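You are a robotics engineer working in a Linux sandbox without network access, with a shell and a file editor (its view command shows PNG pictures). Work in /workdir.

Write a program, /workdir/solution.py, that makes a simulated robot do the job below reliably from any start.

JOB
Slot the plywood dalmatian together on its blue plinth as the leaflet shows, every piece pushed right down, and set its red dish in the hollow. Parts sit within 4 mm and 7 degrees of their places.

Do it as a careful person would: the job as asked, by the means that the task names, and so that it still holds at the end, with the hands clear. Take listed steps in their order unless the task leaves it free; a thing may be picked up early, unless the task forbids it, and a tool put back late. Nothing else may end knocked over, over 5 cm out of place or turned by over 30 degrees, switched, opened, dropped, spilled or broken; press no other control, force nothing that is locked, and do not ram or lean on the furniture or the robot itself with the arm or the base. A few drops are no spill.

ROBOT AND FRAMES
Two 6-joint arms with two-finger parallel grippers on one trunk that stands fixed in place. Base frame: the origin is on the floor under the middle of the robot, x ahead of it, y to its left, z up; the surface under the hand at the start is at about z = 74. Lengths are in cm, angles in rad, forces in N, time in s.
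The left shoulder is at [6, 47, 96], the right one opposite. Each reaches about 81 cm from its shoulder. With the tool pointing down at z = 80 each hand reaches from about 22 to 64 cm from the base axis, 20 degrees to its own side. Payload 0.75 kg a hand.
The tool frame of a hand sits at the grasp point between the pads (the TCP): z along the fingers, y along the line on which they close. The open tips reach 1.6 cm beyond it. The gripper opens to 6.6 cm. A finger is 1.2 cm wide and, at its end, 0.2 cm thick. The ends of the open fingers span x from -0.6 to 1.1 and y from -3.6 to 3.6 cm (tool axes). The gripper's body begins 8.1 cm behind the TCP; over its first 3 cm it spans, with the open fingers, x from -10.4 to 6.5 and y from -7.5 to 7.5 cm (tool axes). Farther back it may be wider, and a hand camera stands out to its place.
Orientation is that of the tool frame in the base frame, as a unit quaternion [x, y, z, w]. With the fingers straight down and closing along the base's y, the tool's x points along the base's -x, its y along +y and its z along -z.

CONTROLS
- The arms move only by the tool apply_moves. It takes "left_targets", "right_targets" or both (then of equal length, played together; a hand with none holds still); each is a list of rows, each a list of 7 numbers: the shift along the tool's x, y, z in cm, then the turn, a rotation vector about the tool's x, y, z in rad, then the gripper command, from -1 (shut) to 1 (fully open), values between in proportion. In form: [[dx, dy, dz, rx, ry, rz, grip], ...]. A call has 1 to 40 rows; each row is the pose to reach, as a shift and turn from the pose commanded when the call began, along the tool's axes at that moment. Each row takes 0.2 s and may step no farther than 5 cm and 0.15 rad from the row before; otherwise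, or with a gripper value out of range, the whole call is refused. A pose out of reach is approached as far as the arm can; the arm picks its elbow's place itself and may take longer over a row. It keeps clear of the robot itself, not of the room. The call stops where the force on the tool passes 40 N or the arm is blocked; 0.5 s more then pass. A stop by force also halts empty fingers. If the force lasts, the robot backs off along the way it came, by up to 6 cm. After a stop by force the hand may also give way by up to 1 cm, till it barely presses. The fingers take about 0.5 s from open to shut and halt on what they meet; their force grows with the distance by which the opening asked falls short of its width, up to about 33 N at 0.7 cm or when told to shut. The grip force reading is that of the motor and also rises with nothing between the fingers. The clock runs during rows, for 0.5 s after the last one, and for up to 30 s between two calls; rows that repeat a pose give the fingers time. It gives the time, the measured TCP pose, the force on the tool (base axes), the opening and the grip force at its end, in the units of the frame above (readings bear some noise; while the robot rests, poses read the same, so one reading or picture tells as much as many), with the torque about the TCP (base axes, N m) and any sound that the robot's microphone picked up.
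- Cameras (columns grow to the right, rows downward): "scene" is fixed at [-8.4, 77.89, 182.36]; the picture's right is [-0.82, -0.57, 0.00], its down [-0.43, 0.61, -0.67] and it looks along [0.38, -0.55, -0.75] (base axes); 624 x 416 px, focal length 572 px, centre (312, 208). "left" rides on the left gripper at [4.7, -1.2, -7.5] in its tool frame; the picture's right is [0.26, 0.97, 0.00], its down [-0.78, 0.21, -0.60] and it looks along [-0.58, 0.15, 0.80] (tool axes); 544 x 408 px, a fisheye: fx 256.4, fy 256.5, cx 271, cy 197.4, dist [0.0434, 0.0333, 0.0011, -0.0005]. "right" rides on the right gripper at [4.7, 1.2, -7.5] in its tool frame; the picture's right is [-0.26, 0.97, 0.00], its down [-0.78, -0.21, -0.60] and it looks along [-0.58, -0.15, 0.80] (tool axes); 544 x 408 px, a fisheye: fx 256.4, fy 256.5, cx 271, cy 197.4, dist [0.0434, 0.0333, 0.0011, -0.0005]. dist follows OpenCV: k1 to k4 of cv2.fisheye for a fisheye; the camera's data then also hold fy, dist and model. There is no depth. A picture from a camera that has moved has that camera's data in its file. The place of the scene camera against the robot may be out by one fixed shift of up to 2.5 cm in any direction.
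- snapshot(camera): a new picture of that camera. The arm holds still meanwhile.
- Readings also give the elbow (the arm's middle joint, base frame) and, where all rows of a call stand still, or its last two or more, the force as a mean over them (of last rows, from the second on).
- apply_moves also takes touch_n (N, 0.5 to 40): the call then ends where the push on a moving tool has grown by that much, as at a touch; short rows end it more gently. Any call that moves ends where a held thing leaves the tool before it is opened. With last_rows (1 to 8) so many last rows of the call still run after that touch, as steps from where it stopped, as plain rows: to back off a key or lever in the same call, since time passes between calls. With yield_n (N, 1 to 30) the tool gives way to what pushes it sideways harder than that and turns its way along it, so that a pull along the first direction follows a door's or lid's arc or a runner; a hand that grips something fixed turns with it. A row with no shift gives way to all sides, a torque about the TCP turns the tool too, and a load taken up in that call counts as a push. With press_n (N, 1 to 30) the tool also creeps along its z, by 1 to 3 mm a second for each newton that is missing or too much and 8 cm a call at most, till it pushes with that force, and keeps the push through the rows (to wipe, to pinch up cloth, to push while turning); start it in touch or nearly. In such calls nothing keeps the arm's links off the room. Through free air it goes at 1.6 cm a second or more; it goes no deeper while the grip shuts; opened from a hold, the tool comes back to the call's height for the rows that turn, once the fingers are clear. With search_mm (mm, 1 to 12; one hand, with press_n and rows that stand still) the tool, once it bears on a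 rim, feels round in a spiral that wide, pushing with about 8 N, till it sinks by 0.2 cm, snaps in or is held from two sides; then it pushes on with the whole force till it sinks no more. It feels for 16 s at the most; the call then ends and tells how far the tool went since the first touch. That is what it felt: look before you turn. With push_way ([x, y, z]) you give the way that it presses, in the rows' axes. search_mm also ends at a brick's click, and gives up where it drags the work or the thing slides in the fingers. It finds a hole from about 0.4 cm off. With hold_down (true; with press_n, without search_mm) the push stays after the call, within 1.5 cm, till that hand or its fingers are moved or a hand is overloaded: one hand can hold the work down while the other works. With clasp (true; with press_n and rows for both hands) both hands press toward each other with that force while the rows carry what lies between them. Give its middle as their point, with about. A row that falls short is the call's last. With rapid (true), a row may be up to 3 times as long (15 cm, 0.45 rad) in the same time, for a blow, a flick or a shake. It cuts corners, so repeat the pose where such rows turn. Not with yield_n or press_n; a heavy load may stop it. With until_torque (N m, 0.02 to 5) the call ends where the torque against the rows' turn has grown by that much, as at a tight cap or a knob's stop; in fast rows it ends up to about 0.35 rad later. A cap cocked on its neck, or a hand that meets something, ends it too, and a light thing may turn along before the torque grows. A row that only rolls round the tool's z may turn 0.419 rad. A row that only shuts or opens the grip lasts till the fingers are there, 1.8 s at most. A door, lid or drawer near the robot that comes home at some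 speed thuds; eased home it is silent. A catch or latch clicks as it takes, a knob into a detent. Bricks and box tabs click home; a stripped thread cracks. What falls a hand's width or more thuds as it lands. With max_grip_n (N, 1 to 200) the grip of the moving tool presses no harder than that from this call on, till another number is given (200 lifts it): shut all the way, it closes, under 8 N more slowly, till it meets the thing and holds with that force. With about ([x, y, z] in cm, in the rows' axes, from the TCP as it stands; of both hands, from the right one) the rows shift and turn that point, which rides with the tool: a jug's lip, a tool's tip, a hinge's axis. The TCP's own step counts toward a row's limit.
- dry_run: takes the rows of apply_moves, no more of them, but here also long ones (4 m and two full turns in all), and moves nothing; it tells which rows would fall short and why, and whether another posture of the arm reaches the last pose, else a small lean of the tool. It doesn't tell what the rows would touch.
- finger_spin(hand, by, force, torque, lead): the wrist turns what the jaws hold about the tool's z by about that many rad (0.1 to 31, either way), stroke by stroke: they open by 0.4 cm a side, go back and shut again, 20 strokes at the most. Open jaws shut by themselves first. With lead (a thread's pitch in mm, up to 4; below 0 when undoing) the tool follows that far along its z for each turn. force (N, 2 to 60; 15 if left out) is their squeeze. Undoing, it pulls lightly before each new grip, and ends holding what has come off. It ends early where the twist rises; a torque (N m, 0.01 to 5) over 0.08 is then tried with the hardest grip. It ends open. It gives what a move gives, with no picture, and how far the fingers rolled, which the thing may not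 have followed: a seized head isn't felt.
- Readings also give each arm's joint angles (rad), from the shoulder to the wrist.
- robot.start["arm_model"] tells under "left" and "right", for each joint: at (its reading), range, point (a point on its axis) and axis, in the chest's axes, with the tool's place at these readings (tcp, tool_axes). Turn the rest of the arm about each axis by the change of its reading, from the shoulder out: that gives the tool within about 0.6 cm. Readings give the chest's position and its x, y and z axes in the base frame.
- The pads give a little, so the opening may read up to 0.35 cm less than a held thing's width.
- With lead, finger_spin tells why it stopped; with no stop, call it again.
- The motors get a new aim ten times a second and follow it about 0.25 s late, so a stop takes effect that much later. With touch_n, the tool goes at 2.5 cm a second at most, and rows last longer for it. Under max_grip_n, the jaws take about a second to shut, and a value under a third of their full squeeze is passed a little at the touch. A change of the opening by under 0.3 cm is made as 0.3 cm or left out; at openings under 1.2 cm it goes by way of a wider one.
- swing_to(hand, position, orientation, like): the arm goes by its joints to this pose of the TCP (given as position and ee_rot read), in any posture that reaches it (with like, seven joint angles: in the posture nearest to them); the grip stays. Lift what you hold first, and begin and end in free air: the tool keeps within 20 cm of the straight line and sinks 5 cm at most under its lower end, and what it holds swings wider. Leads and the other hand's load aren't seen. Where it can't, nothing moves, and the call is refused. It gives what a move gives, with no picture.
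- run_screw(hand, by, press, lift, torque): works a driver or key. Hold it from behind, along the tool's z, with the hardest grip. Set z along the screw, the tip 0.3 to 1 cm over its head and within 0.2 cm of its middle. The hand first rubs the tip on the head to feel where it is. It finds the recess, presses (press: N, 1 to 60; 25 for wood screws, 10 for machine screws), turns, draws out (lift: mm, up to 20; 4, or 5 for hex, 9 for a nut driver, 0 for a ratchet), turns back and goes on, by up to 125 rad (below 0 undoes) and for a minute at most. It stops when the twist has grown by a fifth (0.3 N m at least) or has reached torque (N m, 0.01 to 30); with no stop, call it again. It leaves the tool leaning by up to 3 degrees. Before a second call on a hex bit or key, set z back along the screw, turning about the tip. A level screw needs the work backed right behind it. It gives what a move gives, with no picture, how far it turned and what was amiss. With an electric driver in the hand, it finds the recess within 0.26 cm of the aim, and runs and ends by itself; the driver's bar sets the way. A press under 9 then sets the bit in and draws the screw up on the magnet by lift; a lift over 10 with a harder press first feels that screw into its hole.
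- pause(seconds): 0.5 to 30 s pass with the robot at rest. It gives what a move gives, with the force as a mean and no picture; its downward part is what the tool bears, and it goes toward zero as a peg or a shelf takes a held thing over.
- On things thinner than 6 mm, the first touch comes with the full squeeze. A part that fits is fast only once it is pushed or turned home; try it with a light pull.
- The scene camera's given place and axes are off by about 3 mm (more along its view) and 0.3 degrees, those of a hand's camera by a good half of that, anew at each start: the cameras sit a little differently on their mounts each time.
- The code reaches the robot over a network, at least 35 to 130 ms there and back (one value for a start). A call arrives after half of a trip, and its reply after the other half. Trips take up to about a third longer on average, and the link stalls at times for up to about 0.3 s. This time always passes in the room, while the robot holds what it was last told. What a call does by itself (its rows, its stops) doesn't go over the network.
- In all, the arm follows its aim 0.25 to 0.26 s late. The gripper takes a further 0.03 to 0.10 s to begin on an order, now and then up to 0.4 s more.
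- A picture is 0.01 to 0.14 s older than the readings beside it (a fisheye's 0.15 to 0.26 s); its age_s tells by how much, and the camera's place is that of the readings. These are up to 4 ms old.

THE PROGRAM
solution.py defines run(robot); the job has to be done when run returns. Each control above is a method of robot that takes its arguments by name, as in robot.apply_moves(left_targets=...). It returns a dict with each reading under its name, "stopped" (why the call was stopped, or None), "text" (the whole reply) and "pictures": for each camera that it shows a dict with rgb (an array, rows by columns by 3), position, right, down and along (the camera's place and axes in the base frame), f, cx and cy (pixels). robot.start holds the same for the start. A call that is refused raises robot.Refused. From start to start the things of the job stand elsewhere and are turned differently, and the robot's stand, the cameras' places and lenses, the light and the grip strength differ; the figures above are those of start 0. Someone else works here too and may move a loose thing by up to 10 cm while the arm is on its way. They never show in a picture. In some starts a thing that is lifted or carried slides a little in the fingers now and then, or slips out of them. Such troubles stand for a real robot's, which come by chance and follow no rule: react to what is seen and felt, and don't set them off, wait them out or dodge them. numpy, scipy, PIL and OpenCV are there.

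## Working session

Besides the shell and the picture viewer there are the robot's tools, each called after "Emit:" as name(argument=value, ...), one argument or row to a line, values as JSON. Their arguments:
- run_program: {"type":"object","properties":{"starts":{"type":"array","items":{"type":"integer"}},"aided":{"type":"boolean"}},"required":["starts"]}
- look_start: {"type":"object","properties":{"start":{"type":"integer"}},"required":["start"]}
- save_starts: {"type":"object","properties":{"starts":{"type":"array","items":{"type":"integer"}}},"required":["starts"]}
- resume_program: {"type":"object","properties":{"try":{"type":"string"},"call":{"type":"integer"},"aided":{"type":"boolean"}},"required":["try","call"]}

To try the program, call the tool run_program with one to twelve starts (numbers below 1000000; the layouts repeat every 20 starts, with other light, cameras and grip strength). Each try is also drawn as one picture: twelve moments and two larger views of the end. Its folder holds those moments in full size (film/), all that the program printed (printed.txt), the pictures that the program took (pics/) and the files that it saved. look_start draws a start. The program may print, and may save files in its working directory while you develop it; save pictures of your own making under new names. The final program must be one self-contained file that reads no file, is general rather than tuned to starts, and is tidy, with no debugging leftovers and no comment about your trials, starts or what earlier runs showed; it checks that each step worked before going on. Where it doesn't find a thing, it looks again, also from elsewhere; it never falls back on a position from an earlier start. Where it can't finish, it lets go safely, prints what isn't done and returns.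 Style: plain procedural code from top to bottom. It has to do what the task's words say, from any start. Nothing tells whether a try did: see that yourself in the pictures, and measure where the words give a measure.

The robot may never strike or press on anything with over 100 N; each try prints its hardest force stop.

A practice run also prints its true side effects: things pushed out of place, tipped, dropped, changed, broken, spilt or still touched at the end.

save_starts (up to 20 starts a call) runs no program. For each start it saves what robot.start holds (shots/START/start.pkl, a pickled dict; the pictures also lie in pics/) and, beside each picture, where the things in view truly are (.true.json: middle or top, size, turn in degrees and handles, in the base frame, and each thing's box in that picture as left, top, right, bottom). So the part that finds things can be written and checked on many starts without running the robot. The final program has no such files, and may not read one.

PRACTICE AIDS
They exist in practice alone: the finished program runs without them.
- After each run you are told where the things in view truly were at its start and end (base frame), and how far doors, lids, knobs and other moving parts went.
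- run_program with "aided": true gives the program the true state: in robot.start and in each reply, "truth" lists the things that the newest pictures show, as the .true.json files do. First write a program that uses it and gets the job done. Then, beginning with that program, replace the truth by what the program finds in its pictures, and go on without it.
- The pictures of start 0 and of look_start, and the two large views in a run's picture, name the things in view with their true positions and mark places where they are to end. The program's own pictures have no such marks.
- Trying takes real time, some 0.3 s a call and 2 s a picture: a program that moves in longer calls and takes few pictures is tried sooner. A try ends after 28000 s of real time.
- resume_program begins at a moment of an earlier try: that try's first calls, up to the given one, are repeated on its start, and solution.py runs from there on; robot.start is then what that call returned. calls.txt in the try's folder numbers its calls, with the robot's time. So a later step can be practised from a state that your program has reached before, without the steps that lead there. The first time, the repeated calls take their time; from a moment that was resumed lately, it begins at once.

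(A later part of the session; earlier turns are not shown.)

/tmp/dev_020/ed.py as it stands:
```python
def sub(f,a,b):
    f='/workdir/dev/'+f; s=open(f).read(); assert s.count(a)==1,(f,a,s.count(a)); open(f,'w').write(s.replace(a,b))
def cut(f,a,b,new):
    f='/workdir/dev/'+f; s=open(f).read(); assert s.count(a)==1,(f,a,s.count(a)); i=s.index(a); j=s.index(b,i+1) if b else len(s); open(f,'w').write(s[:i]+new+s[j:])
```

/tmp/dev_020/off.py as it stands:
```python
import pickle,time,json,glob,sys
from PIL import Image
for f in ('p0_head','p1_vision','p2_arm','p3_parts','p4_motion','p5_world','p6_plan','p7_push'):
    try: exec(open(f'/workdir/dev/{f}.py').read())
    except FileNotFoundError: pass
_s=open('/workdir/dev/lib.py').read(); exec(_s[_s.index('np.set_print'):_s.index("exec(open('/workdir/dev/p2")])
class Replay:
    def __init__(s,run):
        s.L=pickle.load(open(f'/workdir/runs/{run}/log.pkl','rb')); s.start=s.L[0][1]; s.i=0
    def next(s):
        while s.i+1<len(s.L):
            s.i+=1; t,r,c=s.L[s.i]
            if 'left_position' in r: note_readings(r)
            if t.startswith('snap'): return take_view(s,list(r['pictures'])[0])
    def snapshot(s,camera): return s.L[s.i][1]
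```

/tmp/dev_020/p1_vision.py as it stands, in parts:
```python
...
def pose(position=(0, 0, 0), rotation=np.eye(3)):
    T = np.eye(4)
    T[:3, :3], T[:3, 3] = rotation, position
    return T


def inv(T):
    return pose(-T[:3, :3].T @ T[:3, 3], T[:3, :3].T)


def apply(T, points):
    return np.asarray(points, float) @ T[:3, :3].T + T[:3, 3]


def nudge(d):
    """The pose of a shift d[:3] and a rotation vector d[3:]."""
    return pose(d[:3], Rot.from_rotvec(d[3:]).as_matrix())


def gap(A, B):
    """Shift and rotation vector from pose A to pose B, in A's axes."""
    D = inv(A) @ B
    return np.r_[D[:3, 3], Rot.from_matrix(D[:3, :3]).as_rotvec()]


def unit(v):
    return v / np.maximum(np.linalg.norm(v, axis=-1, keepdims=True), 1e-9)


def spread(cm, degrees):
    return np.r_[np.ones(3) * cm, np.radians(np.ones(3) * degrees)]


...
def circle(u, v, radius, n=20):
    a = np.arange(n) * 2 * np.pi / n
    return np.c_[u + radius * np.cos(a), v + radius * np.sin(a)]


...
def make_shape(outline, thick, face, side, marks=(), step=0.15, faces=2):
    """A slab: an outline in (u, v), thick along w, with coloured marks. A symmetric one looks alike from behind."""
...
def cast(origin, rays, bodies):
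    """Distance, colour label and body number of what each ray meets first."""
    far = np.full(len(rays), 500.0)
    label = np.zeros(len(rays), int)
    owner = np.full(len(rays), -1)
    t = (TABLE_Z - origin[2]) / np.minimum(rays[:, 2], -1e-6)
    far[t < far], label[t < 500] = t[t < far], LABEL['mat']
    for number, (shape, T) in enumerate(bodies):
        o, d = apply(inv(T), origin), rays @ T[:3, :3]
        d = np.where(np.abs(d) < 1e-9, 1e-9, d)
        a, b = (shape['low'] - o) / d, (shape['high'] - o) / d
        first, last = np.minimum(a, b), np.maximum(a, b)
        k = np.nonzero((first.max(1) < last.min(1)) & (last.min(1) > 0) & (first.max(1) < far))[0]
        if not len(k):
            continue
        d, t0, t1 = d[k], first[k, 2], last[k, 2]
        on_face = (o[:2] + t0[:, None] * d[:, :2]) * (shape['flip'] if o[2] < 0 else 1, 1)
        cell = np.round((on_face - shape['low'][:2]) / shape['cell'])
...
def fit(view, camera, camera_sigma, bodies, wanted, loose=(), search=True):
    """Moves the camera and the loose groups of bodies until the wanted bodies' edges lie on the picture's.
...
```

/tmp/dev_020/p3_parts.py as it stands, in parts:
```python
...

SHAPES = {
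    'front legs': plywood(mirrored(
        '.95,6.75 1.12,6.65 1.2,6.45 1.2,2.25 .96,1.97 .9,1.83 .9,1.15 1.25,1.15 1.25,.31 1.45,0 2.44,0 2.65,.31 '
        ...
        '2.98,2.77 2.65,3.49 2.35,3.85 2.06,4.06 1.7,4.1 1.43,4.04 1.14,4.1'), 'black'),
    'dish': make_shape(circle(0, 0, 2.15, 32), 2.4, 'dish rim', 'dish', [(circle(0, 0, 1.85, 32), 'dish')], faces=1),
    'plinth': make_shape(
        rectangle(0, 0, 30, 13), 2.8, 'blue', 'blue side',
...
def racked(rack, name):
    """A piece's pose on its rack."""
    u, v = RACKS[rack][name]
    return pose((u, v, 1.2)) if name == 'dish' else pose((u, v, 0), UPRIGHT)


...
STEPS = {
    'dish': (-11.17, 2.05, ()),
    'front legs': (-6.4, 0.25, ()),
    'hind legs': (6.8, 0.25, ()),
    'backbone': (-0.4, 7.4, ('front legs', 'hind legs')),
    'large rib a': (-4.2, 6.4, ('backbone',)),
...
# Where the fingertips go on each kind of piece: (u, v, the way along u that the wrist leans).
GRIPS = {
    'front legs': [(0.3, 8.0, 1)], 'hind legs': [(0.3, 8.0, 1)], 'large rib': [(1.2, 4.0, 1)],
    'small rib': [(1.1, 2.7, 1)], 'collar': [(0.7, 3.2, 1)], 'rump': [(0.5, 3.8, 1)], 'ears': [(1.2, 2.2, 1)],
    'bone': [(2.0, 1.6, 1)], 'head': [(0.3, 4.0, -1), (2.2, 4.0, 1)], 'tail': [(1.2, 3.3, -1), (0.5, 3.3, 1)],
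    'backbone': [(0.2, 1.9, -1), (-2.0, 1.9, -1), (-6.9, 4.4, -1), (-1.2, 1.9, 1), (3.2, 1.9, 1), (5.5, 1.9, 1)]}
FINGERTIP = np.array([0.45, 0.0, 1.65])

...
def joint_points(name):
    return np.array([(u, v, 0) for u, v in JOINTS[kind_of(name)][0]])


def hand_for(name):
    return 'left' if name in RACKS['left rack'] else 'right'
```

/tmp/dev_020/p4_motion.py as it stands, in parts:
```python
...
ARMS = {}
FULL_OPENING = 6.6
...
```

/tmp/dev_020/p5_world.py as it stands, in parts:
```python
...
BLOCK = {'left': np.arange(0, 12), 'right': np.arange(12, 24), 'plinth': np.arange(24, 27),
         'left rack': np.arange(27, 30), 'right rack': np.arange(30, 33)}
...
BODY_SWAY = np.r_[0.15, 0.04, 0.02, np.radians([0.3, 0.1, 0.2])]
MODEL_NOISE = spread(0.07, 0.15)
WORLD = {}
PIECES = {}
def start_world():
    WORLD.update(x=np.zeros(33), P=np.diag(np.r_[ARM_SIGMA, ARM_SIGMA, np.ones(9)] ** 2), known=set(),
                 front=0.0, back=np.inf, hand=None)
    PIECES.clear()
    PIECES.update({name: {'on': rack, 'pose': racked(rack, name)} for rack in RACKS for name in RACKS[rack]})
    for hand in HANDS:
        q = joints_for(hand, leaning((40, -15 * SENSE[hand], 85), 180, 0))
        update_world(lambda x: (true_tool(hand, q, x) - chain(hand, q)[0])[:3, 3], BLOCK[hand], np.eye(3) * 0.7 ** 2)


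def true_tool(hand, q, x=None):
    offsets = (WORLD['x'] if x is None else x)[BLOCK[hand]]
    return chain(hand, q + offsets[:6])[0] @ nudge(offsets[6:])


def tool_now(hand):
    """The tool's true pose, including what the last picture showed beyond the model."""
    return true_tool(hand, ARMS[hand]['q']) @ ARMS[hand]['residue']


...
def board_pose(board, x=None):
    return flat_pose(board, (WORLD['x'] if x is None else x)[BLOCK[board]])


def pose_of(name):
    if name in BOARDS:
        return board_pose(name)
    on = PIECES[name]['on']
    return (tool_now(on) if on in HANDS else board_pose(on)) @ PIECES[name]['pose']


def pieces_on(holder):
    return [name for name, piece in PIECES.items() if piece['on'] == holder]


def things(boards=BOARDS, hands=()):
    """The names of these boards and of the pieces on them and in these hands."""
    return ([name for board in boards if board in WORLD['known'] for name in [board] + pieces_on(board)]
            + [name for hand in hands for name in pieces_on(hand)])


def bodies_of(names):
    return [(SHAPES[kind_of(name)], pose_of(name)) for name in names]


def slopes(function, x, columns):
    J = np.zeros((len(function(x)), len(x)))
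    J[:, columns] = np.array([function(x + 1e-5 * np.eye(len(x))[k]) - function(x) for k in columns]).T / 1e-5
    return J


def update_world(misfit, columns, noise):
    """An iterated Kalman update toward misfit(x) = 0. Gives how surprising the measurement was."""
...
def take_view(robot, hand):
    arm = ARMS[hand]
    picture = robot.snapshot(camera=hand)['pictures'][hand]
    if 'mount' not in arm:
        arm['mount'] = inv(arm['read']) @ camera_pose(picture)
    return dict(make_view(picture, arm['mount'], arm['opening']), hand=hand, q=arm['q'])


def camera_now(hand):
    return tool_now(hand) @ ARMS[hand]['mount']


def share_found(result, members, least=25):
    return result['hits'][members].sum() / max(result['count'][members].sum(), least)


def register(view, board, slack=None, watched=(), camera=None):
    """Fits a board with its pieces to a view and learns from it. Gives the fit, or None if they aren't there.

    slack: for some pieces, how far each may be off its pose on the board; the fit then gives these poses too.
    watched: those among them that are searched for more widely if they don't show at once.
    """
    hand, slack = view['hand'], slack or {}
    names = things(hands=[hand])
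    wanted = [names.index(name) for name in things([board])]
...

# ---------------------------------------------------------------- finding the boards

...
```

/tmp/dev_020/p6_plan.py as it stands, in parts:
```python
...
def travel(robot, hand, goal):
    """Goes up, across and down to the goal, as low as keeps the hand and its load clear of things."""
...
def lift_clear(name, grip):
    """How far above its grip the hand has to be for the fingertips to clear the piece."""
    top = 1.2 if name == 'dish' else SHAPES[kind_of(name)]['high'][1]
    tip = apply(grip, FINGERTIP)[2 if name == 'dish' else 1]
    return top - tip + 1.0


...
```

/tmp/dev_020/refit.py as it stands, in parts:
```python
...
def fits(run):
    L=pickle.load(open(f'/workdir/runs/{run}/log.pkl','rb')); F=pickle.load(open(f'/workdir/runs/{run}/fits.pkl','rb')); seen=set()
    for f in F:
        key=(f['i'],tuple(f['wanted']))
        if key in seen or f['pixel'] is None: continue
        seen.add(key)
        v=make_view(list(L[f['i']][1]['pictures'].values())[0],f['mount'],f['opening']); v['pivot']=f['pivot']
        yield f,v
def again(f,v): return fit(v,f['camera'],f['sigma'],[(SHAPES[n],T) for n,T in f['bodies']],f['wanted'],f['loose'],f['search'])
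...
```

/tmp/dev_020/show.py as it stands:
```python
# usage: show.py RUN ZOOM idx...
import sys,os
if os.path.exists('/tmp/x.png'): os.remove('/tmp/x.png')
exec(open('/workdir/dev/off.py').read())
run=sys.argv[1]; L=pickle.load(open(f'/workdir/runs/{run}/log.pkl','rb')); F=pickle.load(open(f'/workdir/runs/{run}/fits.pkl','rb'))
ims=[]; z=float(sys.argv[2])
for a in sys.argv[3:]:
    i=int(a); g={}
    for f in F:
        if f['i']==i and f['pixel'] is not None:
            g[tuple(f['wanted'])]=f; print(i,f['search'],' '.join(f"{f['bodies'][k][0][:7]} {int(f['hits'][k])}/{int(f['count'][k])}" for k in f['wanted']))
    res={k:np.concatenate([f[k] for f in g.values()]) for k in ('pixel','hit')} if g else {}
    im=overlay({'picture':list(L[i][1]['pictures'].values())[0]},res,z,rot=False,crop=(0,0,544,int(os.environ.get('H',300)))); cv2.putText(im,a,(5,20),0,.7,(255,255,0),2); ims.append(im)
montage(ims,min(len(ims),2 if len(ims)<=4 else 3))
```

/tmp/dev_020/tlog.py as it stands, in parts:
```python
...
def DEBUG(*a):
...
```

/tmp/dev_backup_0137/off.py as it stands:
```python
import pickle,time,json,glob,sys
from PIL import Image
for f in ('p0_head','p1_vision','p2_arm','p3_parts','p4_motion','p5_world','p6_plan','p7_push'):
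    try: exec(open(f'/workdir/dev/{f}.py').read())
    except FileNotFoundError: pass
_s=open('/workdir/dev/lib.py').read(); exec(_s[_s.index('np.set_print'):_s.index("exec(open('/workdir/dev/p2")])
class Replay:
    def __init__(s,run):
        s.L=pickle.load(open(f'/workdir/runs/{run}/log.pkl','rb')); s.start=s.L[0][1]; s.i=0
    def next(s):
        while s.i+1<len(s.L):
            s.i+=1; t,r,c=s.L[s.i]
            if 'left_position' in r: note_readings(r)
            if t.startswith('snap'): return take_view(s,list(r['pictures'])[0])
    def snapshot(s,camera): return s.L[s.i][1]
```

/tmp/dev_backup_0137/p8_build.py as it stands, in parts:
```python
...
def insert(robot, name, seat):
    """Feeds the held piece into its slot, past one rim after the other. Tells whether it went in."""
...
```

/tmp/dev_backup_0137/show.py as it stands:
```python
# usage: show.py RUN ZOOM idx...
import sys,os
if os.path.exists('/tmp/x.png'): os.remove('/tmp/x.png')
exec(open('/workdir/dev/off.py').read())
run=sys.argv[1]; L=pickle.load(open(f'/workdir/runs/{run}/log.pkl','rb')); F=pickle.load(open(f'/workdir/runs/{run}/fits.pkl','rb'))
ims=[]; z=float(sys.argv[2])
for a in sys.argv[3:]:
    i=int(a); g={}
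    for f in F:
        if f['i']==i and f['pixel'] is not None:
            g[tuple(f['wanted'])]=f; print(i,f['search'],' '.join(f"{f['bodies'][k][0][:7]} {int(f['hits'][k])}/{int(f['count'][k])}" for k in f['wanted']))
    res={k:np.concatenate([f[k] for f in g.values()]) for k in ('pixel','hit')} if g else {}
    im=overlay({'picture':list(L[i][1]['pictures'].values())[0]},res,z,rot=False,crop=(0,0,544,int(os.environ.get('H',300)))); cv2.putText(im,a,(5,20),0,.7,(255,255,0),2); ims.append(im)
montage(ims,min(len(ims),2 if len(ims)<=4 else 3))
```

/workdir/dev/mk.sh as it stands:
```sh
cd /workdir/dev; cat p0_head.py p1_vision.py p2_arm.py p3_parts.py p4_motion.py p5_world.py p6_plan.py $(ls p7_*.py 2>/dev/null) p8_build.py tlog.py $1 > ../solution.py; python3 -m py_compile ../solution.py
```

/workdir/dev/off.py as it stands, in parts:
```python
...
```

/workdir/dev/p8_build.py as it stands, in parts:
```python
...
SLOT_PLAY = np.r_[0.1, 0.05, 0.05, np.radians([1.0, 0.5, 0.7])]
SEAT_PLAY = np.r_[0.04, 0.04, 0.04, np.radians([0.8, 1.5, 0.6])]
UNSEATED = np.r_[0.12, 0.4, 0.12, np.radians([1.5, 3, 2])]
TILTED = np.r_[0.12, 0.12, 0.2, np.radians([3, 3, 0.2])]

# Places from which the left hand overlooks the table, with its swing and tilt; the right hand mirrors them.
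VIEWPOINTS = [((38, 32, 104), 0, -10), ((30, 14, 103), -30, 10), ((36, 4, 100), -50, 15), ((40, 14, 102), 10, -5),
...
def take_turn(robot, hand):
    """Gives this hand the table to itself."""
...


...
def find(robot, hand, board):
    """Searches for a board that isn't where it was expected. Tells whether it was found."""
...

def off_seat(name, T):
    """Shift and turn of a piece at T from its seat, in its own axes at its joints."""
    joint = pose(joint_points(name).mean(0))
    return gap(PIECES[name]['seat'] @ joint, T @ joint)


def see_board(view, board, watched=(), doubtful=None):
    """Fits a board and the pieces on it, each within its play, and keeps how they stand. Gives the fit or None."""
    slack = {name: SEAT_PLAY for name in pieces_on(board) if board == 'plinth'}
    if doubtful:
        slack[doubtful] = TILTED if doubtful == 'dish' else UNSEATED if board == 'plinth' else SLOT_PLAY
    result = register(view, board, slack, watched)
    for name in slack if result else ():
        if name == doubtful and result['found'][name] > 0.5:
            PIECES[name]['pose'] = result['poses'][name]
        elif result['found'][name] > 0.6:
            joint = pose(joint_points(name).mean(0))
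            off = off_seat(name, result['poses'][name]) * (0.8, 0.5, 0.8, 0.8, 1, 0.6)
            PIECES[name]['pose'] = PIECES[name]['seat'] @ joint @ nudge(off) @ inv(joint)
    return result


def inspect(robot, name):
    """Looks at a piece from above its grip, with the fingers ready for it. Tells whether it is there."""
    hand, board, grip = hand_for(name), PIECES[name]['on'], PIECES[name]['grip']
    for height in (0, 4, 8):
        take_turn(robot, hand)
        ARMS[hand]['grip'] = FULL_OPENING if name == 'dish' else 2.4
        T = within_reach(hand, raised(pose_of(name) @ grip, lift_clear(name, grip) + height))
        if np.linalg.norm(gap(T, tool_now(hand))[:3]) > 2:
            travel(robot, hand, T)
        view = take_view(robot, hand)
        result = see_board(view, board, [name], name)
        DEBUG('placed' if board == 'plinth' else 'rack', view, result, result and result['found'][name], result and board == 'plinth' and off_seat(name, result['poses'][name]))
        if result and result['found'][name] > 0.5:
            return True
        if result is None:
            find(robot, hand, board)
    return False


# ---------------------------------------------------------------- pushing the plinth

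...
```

```bash
cd /workdir; sed -n '/===== dish/,/##### front/p' runs/020_start4/debug.txt | grep -E "dog|placed" | cut -c1-150 | head -40; H=300 python3 dev/show.py 020_start4 1.6 124 126 135 243
```

```text
  dog #124 [116/172 s8 d[0.02 0.02 0.05 0.2  0.26 0.11]] [] [[0.23 0.24 1.9  0.23 0.22 1.9  0.25 0.22 2.01 0.25 0.24 2.01]] []
  dog #126 [117/168 s6 d[0.02 0.02 0.05 0.2  0.22 0.11]] [] [[-0.09 -0.08  0.92 -0.09 -0.08  0.91 -0.1  -0.07  0.93 -0.1  -0.08  0.95]] []
  dog #135 [107/155 s2 d[0.02 0.02 0.06 0.23 0.23 0.11]] [] [[-0.03 -0.14  0.92 -0.03 -0.13  0.9  -0.04 -0.13  0.91 -0.04 -0.14  0.92]] []
  dog #145 [108/151 s2 d[0.02 0.02 0.06 0.26 0.26 0.11]] [] [[ 0.17 -0.06  1.02  0.17 -0.06  0.99  0.17 -0.06  1.01  0.17 -0.06  1.04]] []
  dog #154 [109/151 s3 d[0.02 0.02 0.05 0.25 0.23 0.11]] [] [[-0.01 -0.1   0.9  -0.01 -0.1   0.89 -0.01 -0.1   0.93 -0.01 -0.1   0.94]] []
  dog #163 [121/151 s2 d[0.02 0.02 0.05 0.23 0.2  0.11]] [] [[-0.06 -0.13  0.88 -0.06 -0.14  0.89 -0.05 -0.14  0.92 -0.04 -0.13  0.9 ]] []
  dog #171 [114/142 s2 d[0.02 0.03 0.05 0.3  0.26 0.12]] [] [[-0.28 -0.19  0.98 -0.28 -0.2   0.99 -0.27 -0.2   1.02 -0.27 -0.19  1.  ]] []
  dog #180 [111/142 s2 d[0.01 0.03 0.05 0.33 0.26 0.13]] [] [[ 0.   -0.19  1.07  0.   -0.19  1.07  0.   -0.19  1.08  0.   -0.19  1.08]] []
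  dog #191 [107/139 s2 d[0.01 0.04 0.05 0.33 0.27 0.15]] [] [[-0.32  0.12  0.95 -0.32  0.11  0.96 -0.3   0.11  0.97 -0.3   0.12  0.95]] []
  dog #201 [107/142 s1 d[0.01 0.04 0.05 0.34 0.24 0.15]] [] [[-0.12 -0.11  1.   -0.12 -0.11  1.   -0.11 -0.11  1.02 -0.11 -0.11  1.02]] []
  dog #211 [114/142 s2 d[0.01 0.03 0.04 0.31 0.19 0.13]] [] [[0.05 0.03 1.01 0.05 0.01 1.02 0.07 0.01 0.99 0.07 0.03 0.98]] []
  dog #222 [108/140 s2 d[0.01 0.03 0.04 0.32 0.18 0.11]] [] [[-0.35 -0.14  0.84 -0.35 -0.14  0.85 -0.35 -0.14  0.85 -0.35 -0.14  0.85]] []
  dog #229 [105/139 s1 d[0.01 0.03 0.04 0.33 0.2  0.13]] [] [[-0.09  0.19  0.94 -0.09  0.19  0.95 -0.09  0.19  0.95 -0.09  0.19  0.94]] []
  dog #239 [110/141 s1 d[0.01 0.03 0.04 0.31 0.18 0.11]] [] [[-0.17 -0.27  1.01 -0.18 -0.3   1.01 -0.15 -0.3   1.   -0.14 -0.27  1.  ]] []
  dog #243 [121/155 s18 d[0.01 0.03 0.04 0.3  0.19 0.1 ]] [] [[ 0.24 -0.01  1.83  0.25  0.01  1.84  0.23  0.01  1.78  0.23 -0.01  1.77]] []
  dog #245 [114/142 s22 d[0.01 0.03 0.04 0.3  0.19 0.12]] [] [[0.01 0.24 1.06 0.   0.21 1.03 0.03 0.21 1.   0.03 0.24 1.03]] []
  dog #255 [110/138 s17 d[0.01 0.03 0.04 0.31 0.19 0.12]] [] [[0.04 0.12 0.78 0.03 0.1  0.76 0.05 0.1  0.75 0.05 0.12 0.78]] []
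placed #269 [233/292 s14 d[0.04 0.07 0.04 0.41 0.41 0.2 ]] 0.78 [-0.05  0.02 -0.11 -1.12  0.23  0.  ]
124 False dish 96/113
124 True plinth 116/172
124 True plinth 114/172
126 False dish 95/112
126 False plinth 104/165
126 True plinth 117/168
126 True plinth 116/168
135 False dish 82/106
135 False plinth 107/155
135 True plinth 107/155
135 True plinth 107/155
243 False dish 6/48
243 True dish 4/41
243 True dish 4/48
243 False plinth 121/155
```

View /tmp/x.png

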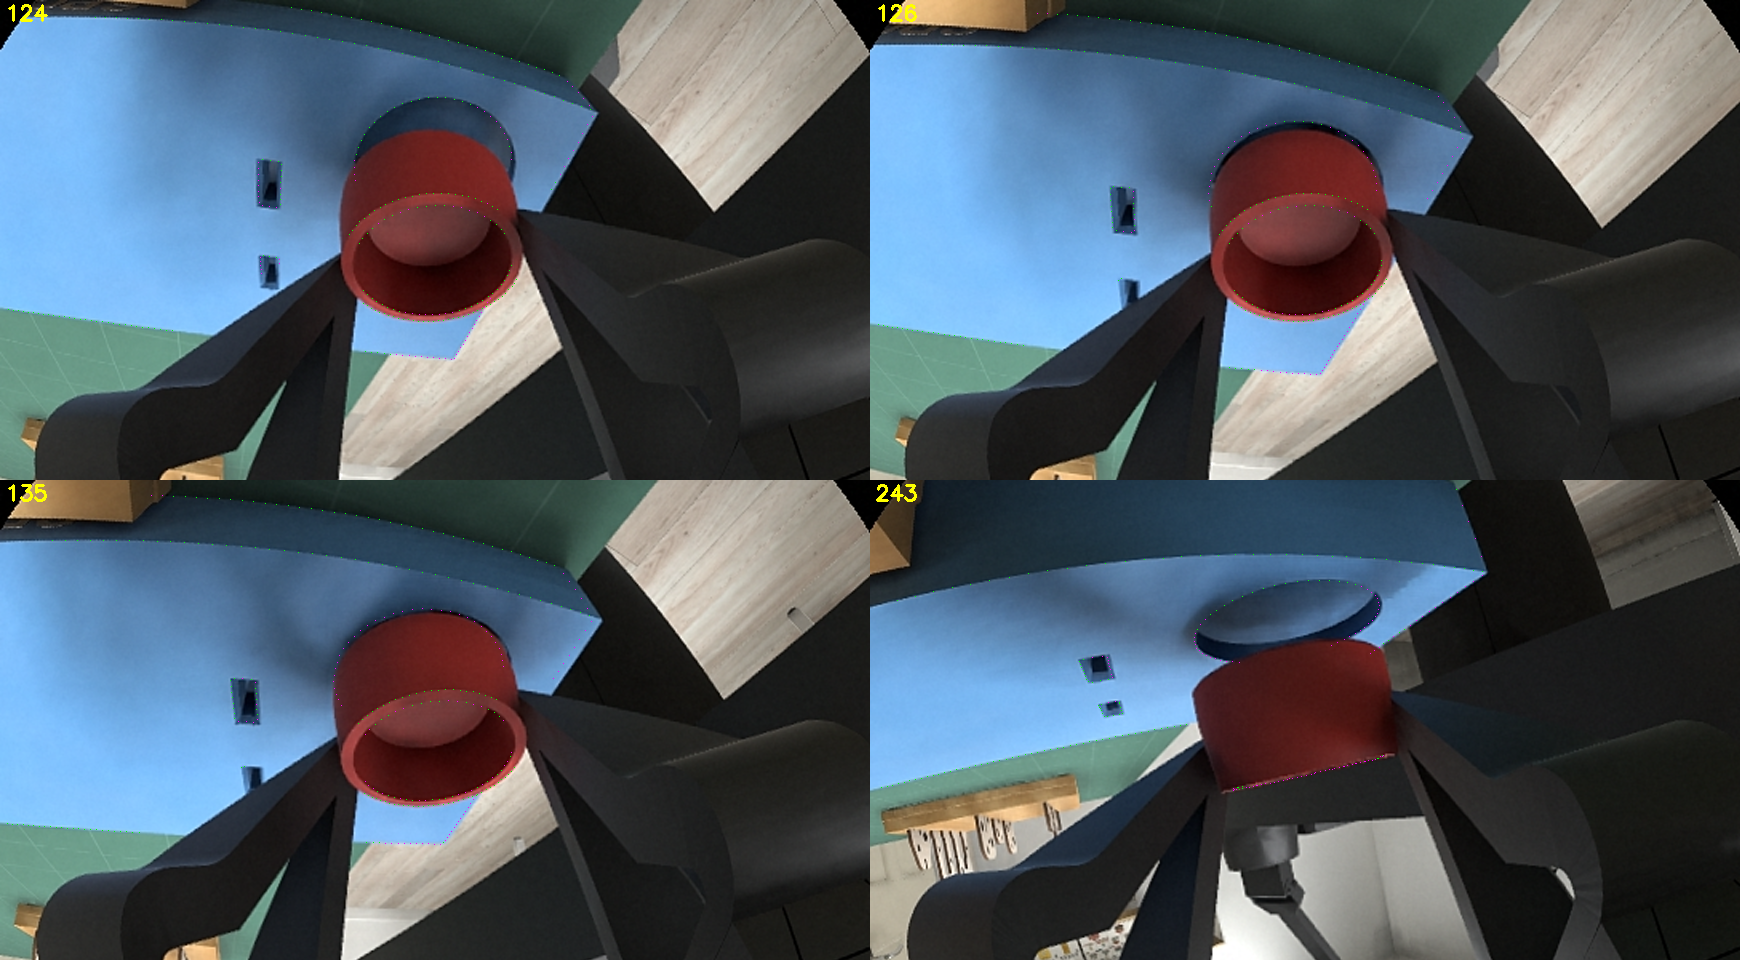

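```bash
cd /workdir; python3 - <<'E'
import sys; sys.path.insert(0,'/workdir/dev')
from ed import *
sub('p1_vision.py',"""    for number, (shape, T) in enumerate(bodies):
        o, d = apply(inv(T), origin), rays @ T[:3, :3]
""","""    slabs = [(number, slab, T @ pose((0, 0, w))) for number, (shape, T) in enumerate(bodies)
             for slab, w in [(shape, 0)] + shape.get('feet', [])]
    for number, shape, T in slabs:
        o, d = apply(inv(T), origin), rays @ T[:3, :3]
""")
sub('p3_parts.py',"""SHAPES = {
    'front legs'""","""def dish_shape(foot_radius=2.3):
    \"\"\"A round slab with the rim drawn on it, over a slightly wider foot.\"\"\"
    top = make_shape(circle(0, 0, 2.15, 32), 2.4, 'dish rim', 'dish', [(circle(0, 0, 1.85, 32), 'dish')], faces=1)
    foot = make_shape(circle(0, 0, foot_radius, 32), 0.8, 'dish', 'dish', faces=1)
    return dict(top, feet=[(foot, -0.8)], points=np.r_[top['points'], foot['points'] - (0, 0, 1.6)],
                ways=np.r_[top['ways'], foot['ways']])


SHAPES = {
    'front legs'""")
sub('p3_parts.py',"""    'dish': make_shape(circle(0, 0, 2.15, 32), 2.4, 'dish rim', 'dish', [(circle(0, 0, 1.85, 32), 'dish')], faces=1),
""","""    'dish': dish_shape(),
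""")
E
cat > /tmp/d.py <<'E'
__name__='x'
exec(open('/workdir/dev/refit.py').read())
items=[]
for run in ['020_start4','020_start1','020_start3','019_start11','020_start19','020_start2','020_start6','020_start17']:
    n=0
    for f,v in fits(run):
        if [f['bodies'][k][0] for k in f['wanted']]==['dish']:
            n+=1
            if n in (2,3): items.append((run,f,v))
for R in (2.15,2.2,2.25,2.3,2.35):
    SHAPES['dish']=dish_shape(R); out=[]
    for run,f,v in items:
        f=dict(f,loose=[(a,b,np.r_[.2,.1,.2,np.radians([2,4,.5])]) for a,b,c in f['loose']])
        r=again(f,v); k=f['wanted'][0]; foot=r['edges']['local'][:,2]<0
        T0=f['bodies'][k][1]; d=gap(T0@pose((0,0,-1.2)),r['bodies'][k][1]@pose((0,0,-1.2)))
        tool=f['camera']@f['pivot']; x=unit(tool[:3,0]*(1,1,0))
        out.append((r['hit'][foot].sum(),foot.sum(),r['hit'][~foot].sum(),(~foot).sum(),np.sqrt(np.mean(r['rest'][foot&r['hit']]**2)),np.sqrt(np.mean(r['rest'][~foot&r['hit']]**2)),(T0[:3,:3]@d[:3])@x,(T0[:3,:3]@d[:3])@tool[:3,1],d[2]))
    out=np.array(out); print(R,out.mean(0),out[:,6])
E
python3 /tmp/d.py; grep -hE -A2 "^(rack|placed) .* 0\.[0-4][0-9]* " runs/019_*/debug.txt runs/020_start{1,2,3,17,19}/debug.txt | cut -c1-150 | head -30
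```

```text
2.15 [  8.88  38.62  88.12 113.25    nan   0.44   0.07   0.02   0.04] [ 0.19 -0.04  0.07  0.04 -0.01  0.03  0.17  0.07  0.18  0.    0.24 -0.02  0.23 -0.   -0.03 -0.03]
2.2 [ 14.75  38.06  89.06 113.31    nan   0.44   0.07   0.01   0.04] [ 0.11 -0.03  0.09  0.04 -0.01  0.03  0.07  0.11  0.08  0.    0.16  0.16  0.13  0.15 -0.03 -0.03]
2.25 [ 19.    37.88  91.31 114.31    nan   0.44   0.04   0.01   0.02] [ 0.02  0.04  0.13  0.09  0.08  0.04 -0.03  0.02  0.    0.03  0.06  0.06  0.04  0.06  0.05  0.02]
2.3 [ 19.81  37.5   93.5  115.44   0.3    0.45  -0.04  -0.    -0.04] [-0.1  -0.05  0.03  0.02  0.    0.03 -0.12 -0.09 -0.11 -0.01 -0.05 -0.03 -0.06 -0.05 -0.03 -0.03]
2.35 [ 20.44  37.5   92.19 116.62   0.45   0.45  -0.11  -0.01  -0.08] [-0.2  -0.07 -0.06  0.01 -0.09 -0.03 -0.23 -0.19 -0.21  0.04 -0.12 -0.13 -0.17 -0.14 -0.09 -0.05]
rack #106 [269/345 s12 d[0.02 0.05 0.04 0.42 0.52 0.2 ]] 0.92 False
at grip [ 0.06  0.05 -0.06  0.03 -0.13 -0.05]
opening 4.22
--
placed #164 [227/253 s1 d[0.03 0.06 0.05 0.6  0.69 0.2 ]] 0.93 [ 0.   -0.02 -0.06  0.91  0.2   0.  ]
##### front legs 164
===== front legs (25, 12.3, array([0.59, 9.69, 0.  ])) 308.60 165
rack #168 [909/1021 s13 d[0.07 0.04 0.02 0.15 0.17 0.46]] 0.95 False
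at grip [ 0.17  0.02  0.12 -0.44  0.    0.27]
opening 0.38
--
placed #190 [459/501 s4 d[0.03 0.03 0.04 0.69 0.95 0.59]] 0.92 [-0.02 -0.02 -0.02 -0.28 -0.65  1.09]
##### hind legs 190
===== hind legs (25, 13.5, array([0.59, 9.69, 0.  ])) 368.60 191
rack #193 [596/650 s3 d[0.07 0.05 0.03 0.17 0.19 0.52]] 0.93 False
at grip [ 0.04 -0.11 -0.21 -0.    0.43 -0.31]
opening 0.35
--
placed #213 [694/771 s8 d[0.03 0.03 0.03 0.59 0.91 0.6 ]] 0.94 [-0.02  0.06  0.01  2.25 -0.28  0.35]
##### backbone 213
===== backbone (25, 9.9, array([5.79, 3.59, 0.  ])) 417.60 214
rack #217 [499/627 s20 d[0.06 0.05 0.02 0.35 0.12 0.5 ]] 0.86 False
at grip [-0.06  0.02  0.07 -0.28  0.12 -0.04]
opening 0.35
--
placed #261 [587/630 s7 d[0.04 0.04 0.04 0.75 1.19 0.6 ]] 0.92 [-0.04 -0.05 -0.02  0.08  0.34 -0.06]
##### large rib a 261
===== large rib a (25, 21.1, array([1.49, 5.69, 0.  ])) 495.70 262
rack #264 [402/423 s11 d[0.06 0.04 0.02 0.28 0.23 0.64]] 0.98 False
at grip [ 0.11 -0.09  0.06 -0.03  0.2   0.42]
numpy/_core/fromnumeric.py:3860: RuntimeWarning: Mean of empty slice.
  return _methods._mean(a, axis=axis, dtype=dtype,
numpy/_core/_methods.py:144: RuntimeWarning: invalid value encountered in scalar divide
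  ret = ret.dtype.type(ret / rcount)
```

```bash
cd /workdir; cat > dev/drift.py <<'E'
import re,glob,sys,numpy as np
np.set_printoptions(precision=2,suppress=True,linewidth=200)
A=[]
for d in sorted(sum([glob.glob(f'/workdir/runs/{a}_*') for a in sys.argv[1:]],[])):
    seq=[]; name=None; last=None
    for l in open(d+'/debug.txt'):
        if l.startswith('#####'):
            if any('MISS' in s for s in seq): print(d[14:],name,' '.join(seq)[:900])
            name=' '.join(l.split()[1:-1]); seq=[]
        m=re.search(r'\[\[(.*?)\]\]',l)
        if l.startswith(('settled','down')):
            v=np.array(m.group(1).split(),float).reshape(-1,3).mean(0)
            if l.startswith('settled'): seq.append('| S(%.2f %.2f %.2f)'%tuple(v)); A.append(('S',v,None)); last=v
            else:
                seq.append('(%.2f %.2f %.2f)'%tuple(v))
                if last is not None: A.append(('D',v,last))
                last=None
        if l.startswith('MISS'): seq.append('MISS')
S=np.array([a[1] for a in A if a[0]=='S']); D=np.array([a[1] for a in A if a[0]=='D']); dd=np.array([a[1]-a[2] for a in A if a[0]=='D'])
for n,x in (('settled',S),('first down',D),('drift',dd)): print(n,len(x),np.percentile(np.abs(x[:,:2]).max(1),[50,75,90,97]))
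E
python3 dev/drift.py 019 020
```

```text
019_start11 dish | S(-0.01 -0.14 1.27) (0.13 -0.17 0.62) (-0.08 -0.41 0.55) (-0.18 -0.33 0.53) MISS | S(0.01 0.07 0.76) (-0.02 0.06 0.46) (-0.06 -0.03 0.47) (-0.01 -0.02 0.20) MISS | S(0.03 0.02 0.78) (-0.08 -0.05 0.46) (-0.32 -0.41 0.53) MISS | S(-0.01 -0.01 0.98) (-0.16 -0.02 0.64) (-0.10 -0.05 0.24) (-0.24 -0.21 -0.12)
019_start11 backbone | S(-0.03 0.02 4.01) (-0.22 0.02 3.73) (-0.18 -0.11 3.16) (-0.01 0.00 2.40) (-0.01 0.04 2.29) | S(-0.01 -0.07 2.38) (-0.04 -0.14 1.77) (-0.18 -0.22 1.79) MISS | S(0.04 0.10 2.21) (0.01 -0.04 1.48) (-0.03 -0.15 0.84) (-0.09 -0.28 0.67) (-0.08 -0.29 0.74)
019_start5 hind legs | S(-0.03 -0.03 1.54) (0.04 -0.20 1.19) (0.12 -0.38 1.15) MISS | S(0.10 0.05 1.54) (0.22 -0.25 1.35) (0.28 -0.50 1.33) MISS | S(0.01 0.07 1.66) (-0.01 0.13 1.08) (-0.06 -0.06 0.70) (-0.05 -0.11 0.20)
019_start5 backbone | S(-0.02 0.11 4.04) (0.04 0.01 3.73) (0.09 0.03 3.13) (0.09 0.03 2.50) | S(0.05 -0.09 2.32) (0.11 -0.01 1.69) (0.12 0.07 1.30) (0.06 0.10 1.22) MISS | S(-0.09 0.03 1.73) (0.22 -0.07 1.58) (0.24 -0.05 1.31) MISS | S(0.01 0.05 2.06) (0.10 0.12 1.48) (0.06 0.34 1.32) (0.11 0.35 1.28) (0.03 0.29 1.25) MISS | S(0.07 -0.10 1.77) (0.12 0.05 1.35) (0.08 0.25 1.21) (0.06 0.21 1.16)
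019_start5 large rib b | S(-0.03 0.03 5.14) (0.01 -0.06 4.82) (-0.02 -0.04 4.22) (0.04 -0.04 3.47) | S(-0.06 -0.04 3.42) (-0.10 -0.15 3.19) (0.09 -0.38 3.23) MISS | S(-0.01 0.04 3.61) (0.01 -0.08 3.05) (-0.03 -0.08 2.52) | S(0.02 -0.06 2.38) (0.05 -0.13 1.71) (0.03 -0.17 0.97) (0.06 -0.28 0.38) (0.08 -0.42 0.40)
020_start1 dish | S(0.05 0.00 0.94) (0.02 -0.03 0.53) (0.10 0.11 0.53) (0.34 0.47 0.52) MISS | S(-0.10 -0.03 0.89) (0.14 0.13 0.62) (0.19 0.20 0.54) (0.23 0.33 0.52) MISS | S(0.04 -0.08 0.79) (0.18 0.07 0.66) (0.23 0.18 0.56) (0.15 0.17 0.47) MISS | S(-0.04 0.01 1.12) (0.02 -0.07 0.61) (0.01 -0.06 0.57) (-0.08 0.00 0.42) MISS | S(0.01 0.02 0.76) (0.06 0.20 0.20)
020_start1 collar | S(0.01 0.01 3.11) (0.09 -0.11 2.30) (0.21 0.01 1.75) | S(0.10 -0.08 1.63) (0.02 0.01 1.14) (0.14 0.22 1.17) MISS | S(0.00 -0.10 1.44) (0.02 -0.03 0.88) (0.01 0.02 0.16)
020_start19 dish | S(-0.05 -0.07 0.86) (-0.09 0.07 0.56) (-0.07 0.02 0.39) (-0.07 0.03 0.32) MISS | S(-0.06 -0.03 0.84) (-0.07 -0.01 0.38) (-0.02 0.02 0.07)
020_start19 large rib b | S(0.03 -0.02 5.37) (0.05 0.06 4.66) (0.16 0.11 3.90) (0.09 0.30 2.91) | S(-0.02 0.08 2.97) (0.03 -0.02 2.99) (0.06 -0.11 2.88) (0.08 -0.08 2.50) | S(0.00 0.04 2.50) (0.28 -0.12 2.14) (0.28 -0.18 2.03) MISS | S(0.08 -0.02 2.48) (0.06 -0.05 2.01) (-0.01 -0.07 1.53) (-0.05 0.02 1.19) (0.10 0.04 0.51) (0.17 -0.03 0.37) (0.11 -0.12 0.08)
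020_start19 rump | S(0.07 0.09 3.24) (0.13 0.08 3.12) (0.14 0.04 2.60) (0.06 0.00 2.22) | S(0.03 -0.01 2.25) (0.11 -0.09 1.71) (0.15 -0.11 1.33) (0.26 -0.15 1.27) (0.44 -0.14 1.16) MISS | S(0.04 -0.01 1.51) (0.07 -0.05 1.24) (0.10 -0.08 0.89) (-0.05 -0.14 0.43) (-0.03 -0.07 -0.05)
020_start2 front legs | S(0.03 0.00 1.55) (0.04 0.05 0.69) (0.03 -0.10 0.62) (0.02 -0.47 0.69) MISS | S(0.01 0.01 1.15) (0.01 -0.06 0.70) (0.01 -0.25 0.59) (-0.01 -0.59 0.64) MISS | S(0.04 -0.06 1.26) (0.04 -0.07 0.56) (0.07 -0.26 0.56) (0.08 -0.51 0.61) MISS | S(-0.04 -0.05 1.17) (-0.01 -0.07 0.49) (-0.01 -0.18 0.49) (0.02 -0.70 0.57) MISS | S(0.06 -0.09 1.15) (0.01 -0.30 0.64) (0.01 -0.53 0.55) (0.01 -0.67 0.58) MISS | S(-0.09 -0.05 1.02) (-0.09 -0.13 0.59) (-0.07 -0.23 0.48) (-0.09 -0.73 0.55) MISS | S(0.04 -0.12 1.08) (0.14 -0.13 0.64) (0.08 -0.19 0.35) (0.11 -0.47 0.37)
020_start2 large rib a | S(0.03 0.03 5.34) (-0.01 0.00 4.45) (-0.02 -0.07 3.93) (-0.01 -0.06 3.34) | S(-0.03 -0.07 3.35) (-0.08 -0.25 3.05) (0.04 -0.59 3.15) MISS | S(-0.02 0.01 3.34) (0.01 -0.05 2.86) (0.03 -0.01 2.24) | S(0.03 0.04 2.31) (0.03 0.14 1.33) (0.05 -0.09 0.87) (0.08 -0.18 0.22)
020_start3 dish | S(0.00 -0.03 0.96) (0.12 -0.04 0.46) (0.01 0.00 0.23) (-0.11 -0.02 0.19) MISS | S(-0.08 -0.05 0.75) (-0.03 0.03 0.45) (-0.10 0.03 0.06)
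020_start3 backbone | S(0.10 -0.07 4.31) (0.04 -0.01 3.54) (0.05 -0.02 2.92) (0.07 0.02 2.30) | S(0.03 0.00 2.41) (0.28 0.14 1.96) (0.67 0.13 1.93) MISS | S(0.07 -0.03 2.26) (0.18 0.14 1.92) (0.39 0.07 1.57) MISS | S(-0.03 0.09 2.47) (0.32 0.14 1.94) (0.65 0.03 1.67) MISS | S(-0.03 0.08 2.32) (0.17 0.08 2.06) (0.29 0.12 1.96) MISS | S(0.08 -0.05 2.50) (0.14 -0.04 1.58) (0.00 0.08 1.11) (0.03 0.12 0.80)
020_start3 rump | S(0.09 0.00 3.61) (0.09 -0.11 2.89) (0.12 -0.11 2.25) | S(-0.01 0.04 2.15) (0.13 -0.15 1.97) (0.16 -0.22 1.50) (0.16 -0.40 1.53) (0.16 -0.41 1.50) MISS | S(0.01 -0.08 1.71) (0.11 -0.11 1.51) (0.22 -0.31 1.46) (0.19 -0.40 1.47) (0.26 -0.39 1.45) MISS | S(0.02 0.00 1.61) (0.01 0.02 1.51) (0.06 -0.20 1.45) MISS | S(0.03 -0.01 1.73) (0.06 -0.13 1.58) (0.06 -0.32 1.51) MISS | S(-0.04 -0.06 1.96) (0.02 -0.20 1.85) (0.14 -0.33 1.81) MISS | S(-0.01 0.13 1.85) (0.01 0.00 1.78) (0.13 -0.13 1.61) (0.21 -0.23 1.44) (0.16 -0.31 1.41) MISS | S(-0.08 0.07 1.88) (0.03 -0.19 1.84) (0.16 -0.38 1.68) MISS | S(-0.01 0.04 2.14) (0.19 0.13 1.50) (0.21 -0.16 1.11) (0.19 -0.15 0.66) (0.16 -0.22 0.63) (0.17 -0.31 0.59)
020_start4 dish | S(0.04 -0.03 1.06) (-0.03 0.07 0.61) (-0.04 0.11 0.55) (0.04 0.12 0.53) MISS | S(-0.11 -0.01 0.91) (-0.01 0.07 0.61) (0.06 0.16 0.57) (0.05 0.13 0.55) MISS | S(0.08 -0.08 1.00) (0.02 -0.12 0.59) (-0.03 0.06 0.54) (-0.02 0.04 0.55) MISS | S(0.06 -0.02 0.95) (0.08 -0.04 0.64) (0.09 0.01 0.63) (0.06 0.04 0.63) MISS | S(0.06 -0.03 0.90) (0.01 -0.01 0.61) (0.01 0.03 0.59) (0.01 0.01 0.60) MISS | S(0.03 0.04 1.11) (0.07 0.06 0.76) (0.12 0.17 0.68) (0.19 0.27 0.69) MISS | S(-0.03 0.08 1.14) (-0.05 0.00 0.69) (-0.06 0.03 0.67) (-0.03 0.08 0.66) MISS | S(0.12 -0.02 1.10) (0.10 0.00 0.74) (0.04 0.03 0.72) (0.17 0.18 0.69) MISS | S(-0.03 -0.08 1.07) (0.02 0.02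 0.75) (0.07 0.13 0.70) (0.18 0.26 0.69) MISS | S(-0.09 -0.03 1.04) (-0.06 -0.03 0.64) (0.01 -0.01 0.58) (0.03 -0.04 0.48) MISS | S(0.09 0.03 0.85) (0.06 0.20 0.71) (0.08 0.24 0.68) MISS | S(0.04 -0.06 1.10) (0.02 -0.02 0.65) (0.01 0.05 0.62
020_start6 collar | S(-0.10 -0.07 2.96) (-0.04 -0.08 2.36) (-0.03 -0.03 1.81) | S(-0.01 0.01 1.80) (0.28 -0.12 1.30) (0.39 -0.19 1.27) MISS | S(0.02 -0.01 1.62) (0.05 -0.03 0.95) (0.09 -0.12 0.16)
settled 370 [0.06 0.09 0.1  0.12]
first down 370 [0.08 0.12 0.18 0.25]
drift 370 [0.07 0.12 0.17 0.25]
```

```bash
cd /workdir; cat dev/ed.py; python3 - <<'E'
import sys; sys.path.insert(0,'/workdir/dev')
from ed import *
# --- parts
sub('p3_parts.py',"def dish_shape(foot_radius=2.3):","def dish_shape():")
sub('p3_parts.py',"circle(0, 0, foot_radius, 32)","circle(0, 0, 2.28, 32)")
sub('p3_parts.py',"'dish': (-11.17, 2.05, ())","'dish': (-11.17, 2.0, ())")
cut('p3_parts.py',"GRIPS = {","FINGERTIP =","""GRIPS = {
    'front legs': [(0.3, 7.8, 1)], 'hind legs': [(0.3, 7.8, 1)], 'large rib': [(1.2, 3.6, 1)],
    'small rib': [(1.1, 2.2, 1)], 'collar': [(1.1, 2.7, 1)], 'rump': [(1.0, 3.1, 1)], 'ears': [(1.5, 1.7, 1)],
    'bone': [(2.0, 1.55, 1)], 'head': [(0.3, 3.8, -1), (2.2, 3.8, 1)], 'tail': [(1.2, 3.3, -1), (0.5, 3.3, 1)],
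    'backbone': [(0.2, 1.65, -1), (-2.0, 1.65, -1), (-6.9, 4.0, -1), (-1.2, 1.65, 1), (3.2, 1.65, 1), (5.5, 1.65, 1)]}
""")
sub('p3_parts.py',"def hand_for(name):",'''def joint_frame(name):
    return pose(joint_points(name).mean(0))


def hand_for(name):''')
# --- register
cut('p5_world.py',"def register(","# ---------------------------------------------------------------- finding the boards",'''def register(view, board, slack=None, camera=None):
    """Fits a board with its pieces to a view and learns from it. Gives the fit, or None if they aren't there.

    slack: for some pieces, how far each may be off its pose on the board. One piece may be missing altogether.
    """
    hand, names = view['hand'], things(hands=[view['hand']])
    wanted = [names.index(name) for name in things([board])]
    columns = np.r_[BLOCK[hand], BLOCK[board]]

    def tool_on_board(x):
        return inv(board_pose(board, x)) @ true_tool(hand, view['q'], x)

    expected = tool_on_board(WORLD['x'])
    J = slopes(lambda x: gap(expected, tool_on_board(x)), WORLD['x'], columns)
    sigma = 1.5 * np.sqrt(np.diag(J @ WORLD['P'] @ J.T)) + spread(0.2, 0.6)
    dog = [names.index(name) for name in pieces_on(board) if board == 'plinth' and STEPS[name][2]]
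    loose = [(board_pose(board) @ pose((0, 0, 9)), dog, BODY_SWAY)] if dog else []
    loose += [(pose_of(name) @ joint_frame(name), [names.index(name)], play) for name, play in (slack or {}).items()]
    fits = []
    for search, wider in [(False, 1)] * int(camera is not None or sigma[:3].max() < 0.5) + [(True, 1), (True, 1.6)]:
        result = fit(view, camera_now(hand) if camera is None else camera, sigma * wider, bodies_of(names), wanted,
                     loose, search)
        fits.append((2 * result['hits'].sum() - result['count'].sum() - 15 * wider, result))
        if share_found(result, wanted) > 0.7:
            break
    result = max(fits, key=lambda item: item[0])[1]
    worst = max(wanted[1:], key=lambda k: result['count'][k] - 2 * result['hits'][k], default=None)
    if max(share_found(result, wanted, 50), share_found(result, [k for k in wanted if k != worst], 100)) < 0.58:
        return None
    seen = inv(board_pose(board)) @ result['camera'] @ inv(ARMS[hand]['mount'])
    result.update(names=names, board=board_pose(board))
    result['surprise'] = update_world(lambda x: gap(seen, tool_on_board(x)), columns,
                                      result['doubt'][:6, :6] + np.diag(MODEL_NOISE ** 2))
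    ARMS[hand]['residue'] = inv(tool_on_board(WORLD['x'])) @ seen
    return result


''')
# --- see_board
cut('p8_build.py',"def off_seat(","# ---------------------------------------------------------------- pushing the plinth",'''def off_seat(name, T):
    """Shift and turn of a piece at T from its seat, in its own axes at its joints."""
    return gap(PIECES[name]['seat'] @ joint_frame(name), T @ joint_frame(name))


def keep_pose(name, T, trust):
    """Notes how a piece stands on the plinth, trusting each part of its offset so far. It can't be below its seat."""
    off = off_seat(name, T) * trust
    up = 2 if name == 'dish' else 1
    off[up] = max(off[up], 0)
    PIECES[name]['pose'] = PIECES[name]['seat'] @ joint_frame(name) @ nudge(off) @ inv(joint_frame(name))


def is_set(name):
    return PIECES[name]['on'] == 'plinth' and not PIECES[name]['astray']


def play_of(name):
    return TILTED if name == 'dish' else UNSEATED if is_set(name) else SLOT_PLAY


def see_board(view, board, watched=(), doubtful=None):
    """Fits a board and the pieces on it and keeps how they stand. Gives the fit or None.

    A piece that doesn't show where it should is searched for by itself, sooner if it is watched.
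    The fit also gives, for each piece, its pose on the board and the share of its edges that was found.
    """
    slack = {name: SEAT_PLAY for name in pieces_on(board) if is_set(name)}
    slack.update({doubtful: play_of(doubtful)} if doubtful else {})
    result = register(view, board, slack)
    if result is None:
        return None
    bodies, result['found'], result['poses'] = result['bodies'], {}, {}
    for name in slack:
        k, trust = result['names'].index(name), 1 if name == doubtful else TRUST
        found, clear = share_found(result, [k], 12), result['count'][k] > 40
        for wider in (1, 3):
            if found < (0.7 if name in watched else 0.45 * clear):
                trial = fit(view, result['camera'], np.zeros(6), bodies, [k],
                            [(bodies[k][1] @ joint_frame(name), [k], play_of(name) * wider)])
                DEBUG('   refit', name, found, wider, share_found(trial, [k], 12), gap(bodies[k][1] @ joint_frame(name), trial['bodies'][k][1] @ joint_frame(name)))
                if share_found(trial, [k], 25) > max(found + 0.05 * (1 + wider), 0.55 + 0.03 * wider):
                    bodies, found, trust = trial['bodies'], share_found(trial, [k], 25), 1
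        result['found'][name], result['poses'][name] = found, inv(result['board']) @ bodies[k][1]
        if found > 0.5 and is_set(name):
            keep_pose(name, result['poses'][name], trust)
        elif found > 0.5:
            PIECES[name]['pose'] = result['poses'][name]
    return result


def inspect(robot, name):
    """Looks at a piece from above its grip, with the fingers ready for it. Tells whether it is there."""
    hand, board, grip = hand_for(name), PIECES[name]['on'], PIECES[name]['grip']
    for height in (0, 3, 0):
        take_turn(robot, hand)
        ARMS[hand]['grip'] = FULL_OPENING if name == 'dish' else 2.4
        T = clear_above(hand, pose_of(name) @ grip, lift_clear(name, grip) + height, name)
        if np.linalg.norm(gap(T, tool_now(hand))[:3]) > 2:
            travel(robot, hand, T)
        view = take_view(robot, hand)
        result = see_board(view, board, [name], name)
        DEBUG('placed' if board == 'plinth' else 'rack', view, result, result and result['found'][name], result and board == 'plinth' and off_seat(name, result['poses'][name]))
        if result and result['found'][name] > 0.5 + 0.04 * height:
            return True
        if result is None:
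            find(robot, hand, board)
    return False


''')
sub('p8_build.py',"TILTED = np.r_[0.12, 0.12, 0.2, np.radians([3, 3, 0.2])]\n","TILTED = np.r_[0.12, 0.12, 0.2, np.radians([3, 3, 0.2])]\nTRUST = np.array([0.8, 0.5, 0.8, 0.8, 1, 0.6])\n")
sub('p5_world.py',"{'on': rack, 'pose': racked(rack, name)}","{'on': rack, 'pose': racked(rack, name), 'astray': False}")
sub('p5_world.py',"""    PIECES.update({name: {'on': rack, 'pose': racked(rack, name), 'astray': False} for rack in RACKS for name in RACKS[rack]})""",
"""    PIECES.update({name: {'on': rack, 'pose': racked(rack, name), 'astray': False}
                   for rack in RACKS for name in RACKS[rack]})""")
E
grep -n "watched\|\['poses'\]\|\['found'\]" dev/p*.py | cut -c1-140
```

```text
def sub(f,a,b):
    f='/workdir/dev/'+f; s=open(f).read(); assert s.count(a)==1,(f,a,s.count(a)); open(f,'w').write(s.replace(a,b))
def cut(f,a,b,new):
    f='/workdir/dev/'+f; s=open(f).read(); assert s.count(a)==1,(f,a,s.count(a)); i=s.index(a); j=s.index(b,i+1) if b else len(s); open(f,'w').write(s[:i]+new+s[j:])
dev/p8_build.py:114:def see_board(view, board, watched=(), doubtful=None):
dev/p8_build.py:117:    A piece that doesn't show where it should is searched for by itself, sooner if it is watched.
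dev/p8_build.py:125:    bodies, result['found'], result['poses'] = result['bodies'], {}, {}
dev/p8_build.py:130:            if found < (0.7 if name in watched else 0.45 * clear):
dev/p8_build.py:136:        result['found'][name], result['poses'][name] = found, inv(result['board']) @ bodies[k][1]
dev/p8_build.py:138:            keep_pose(name, result['poses'][name], trust)
dev/p8_build.py:140:            PIECES[name]['pose'] = result['poses'][name]
dev/p8_build.py:155:        DEBUG('placed' if board == 'plinth' else 'rack', view, result, result and result['found'][name], result and boar
dev/p8_build.py:156:        if result and result['found'][name] > 0.5 + 0.04 * height:
dev/p8_build.py:292:    shifts = [apply(result['poses'][other] @ inv(PIECES[other]['seat']), point) - point
dev/p8_build.py:294:    DEBUG('  dog', view, result, np.array(shifts).ravel()[:, None].T, off_goal(name, board, seat).ravel()[:, None].T, [r
```

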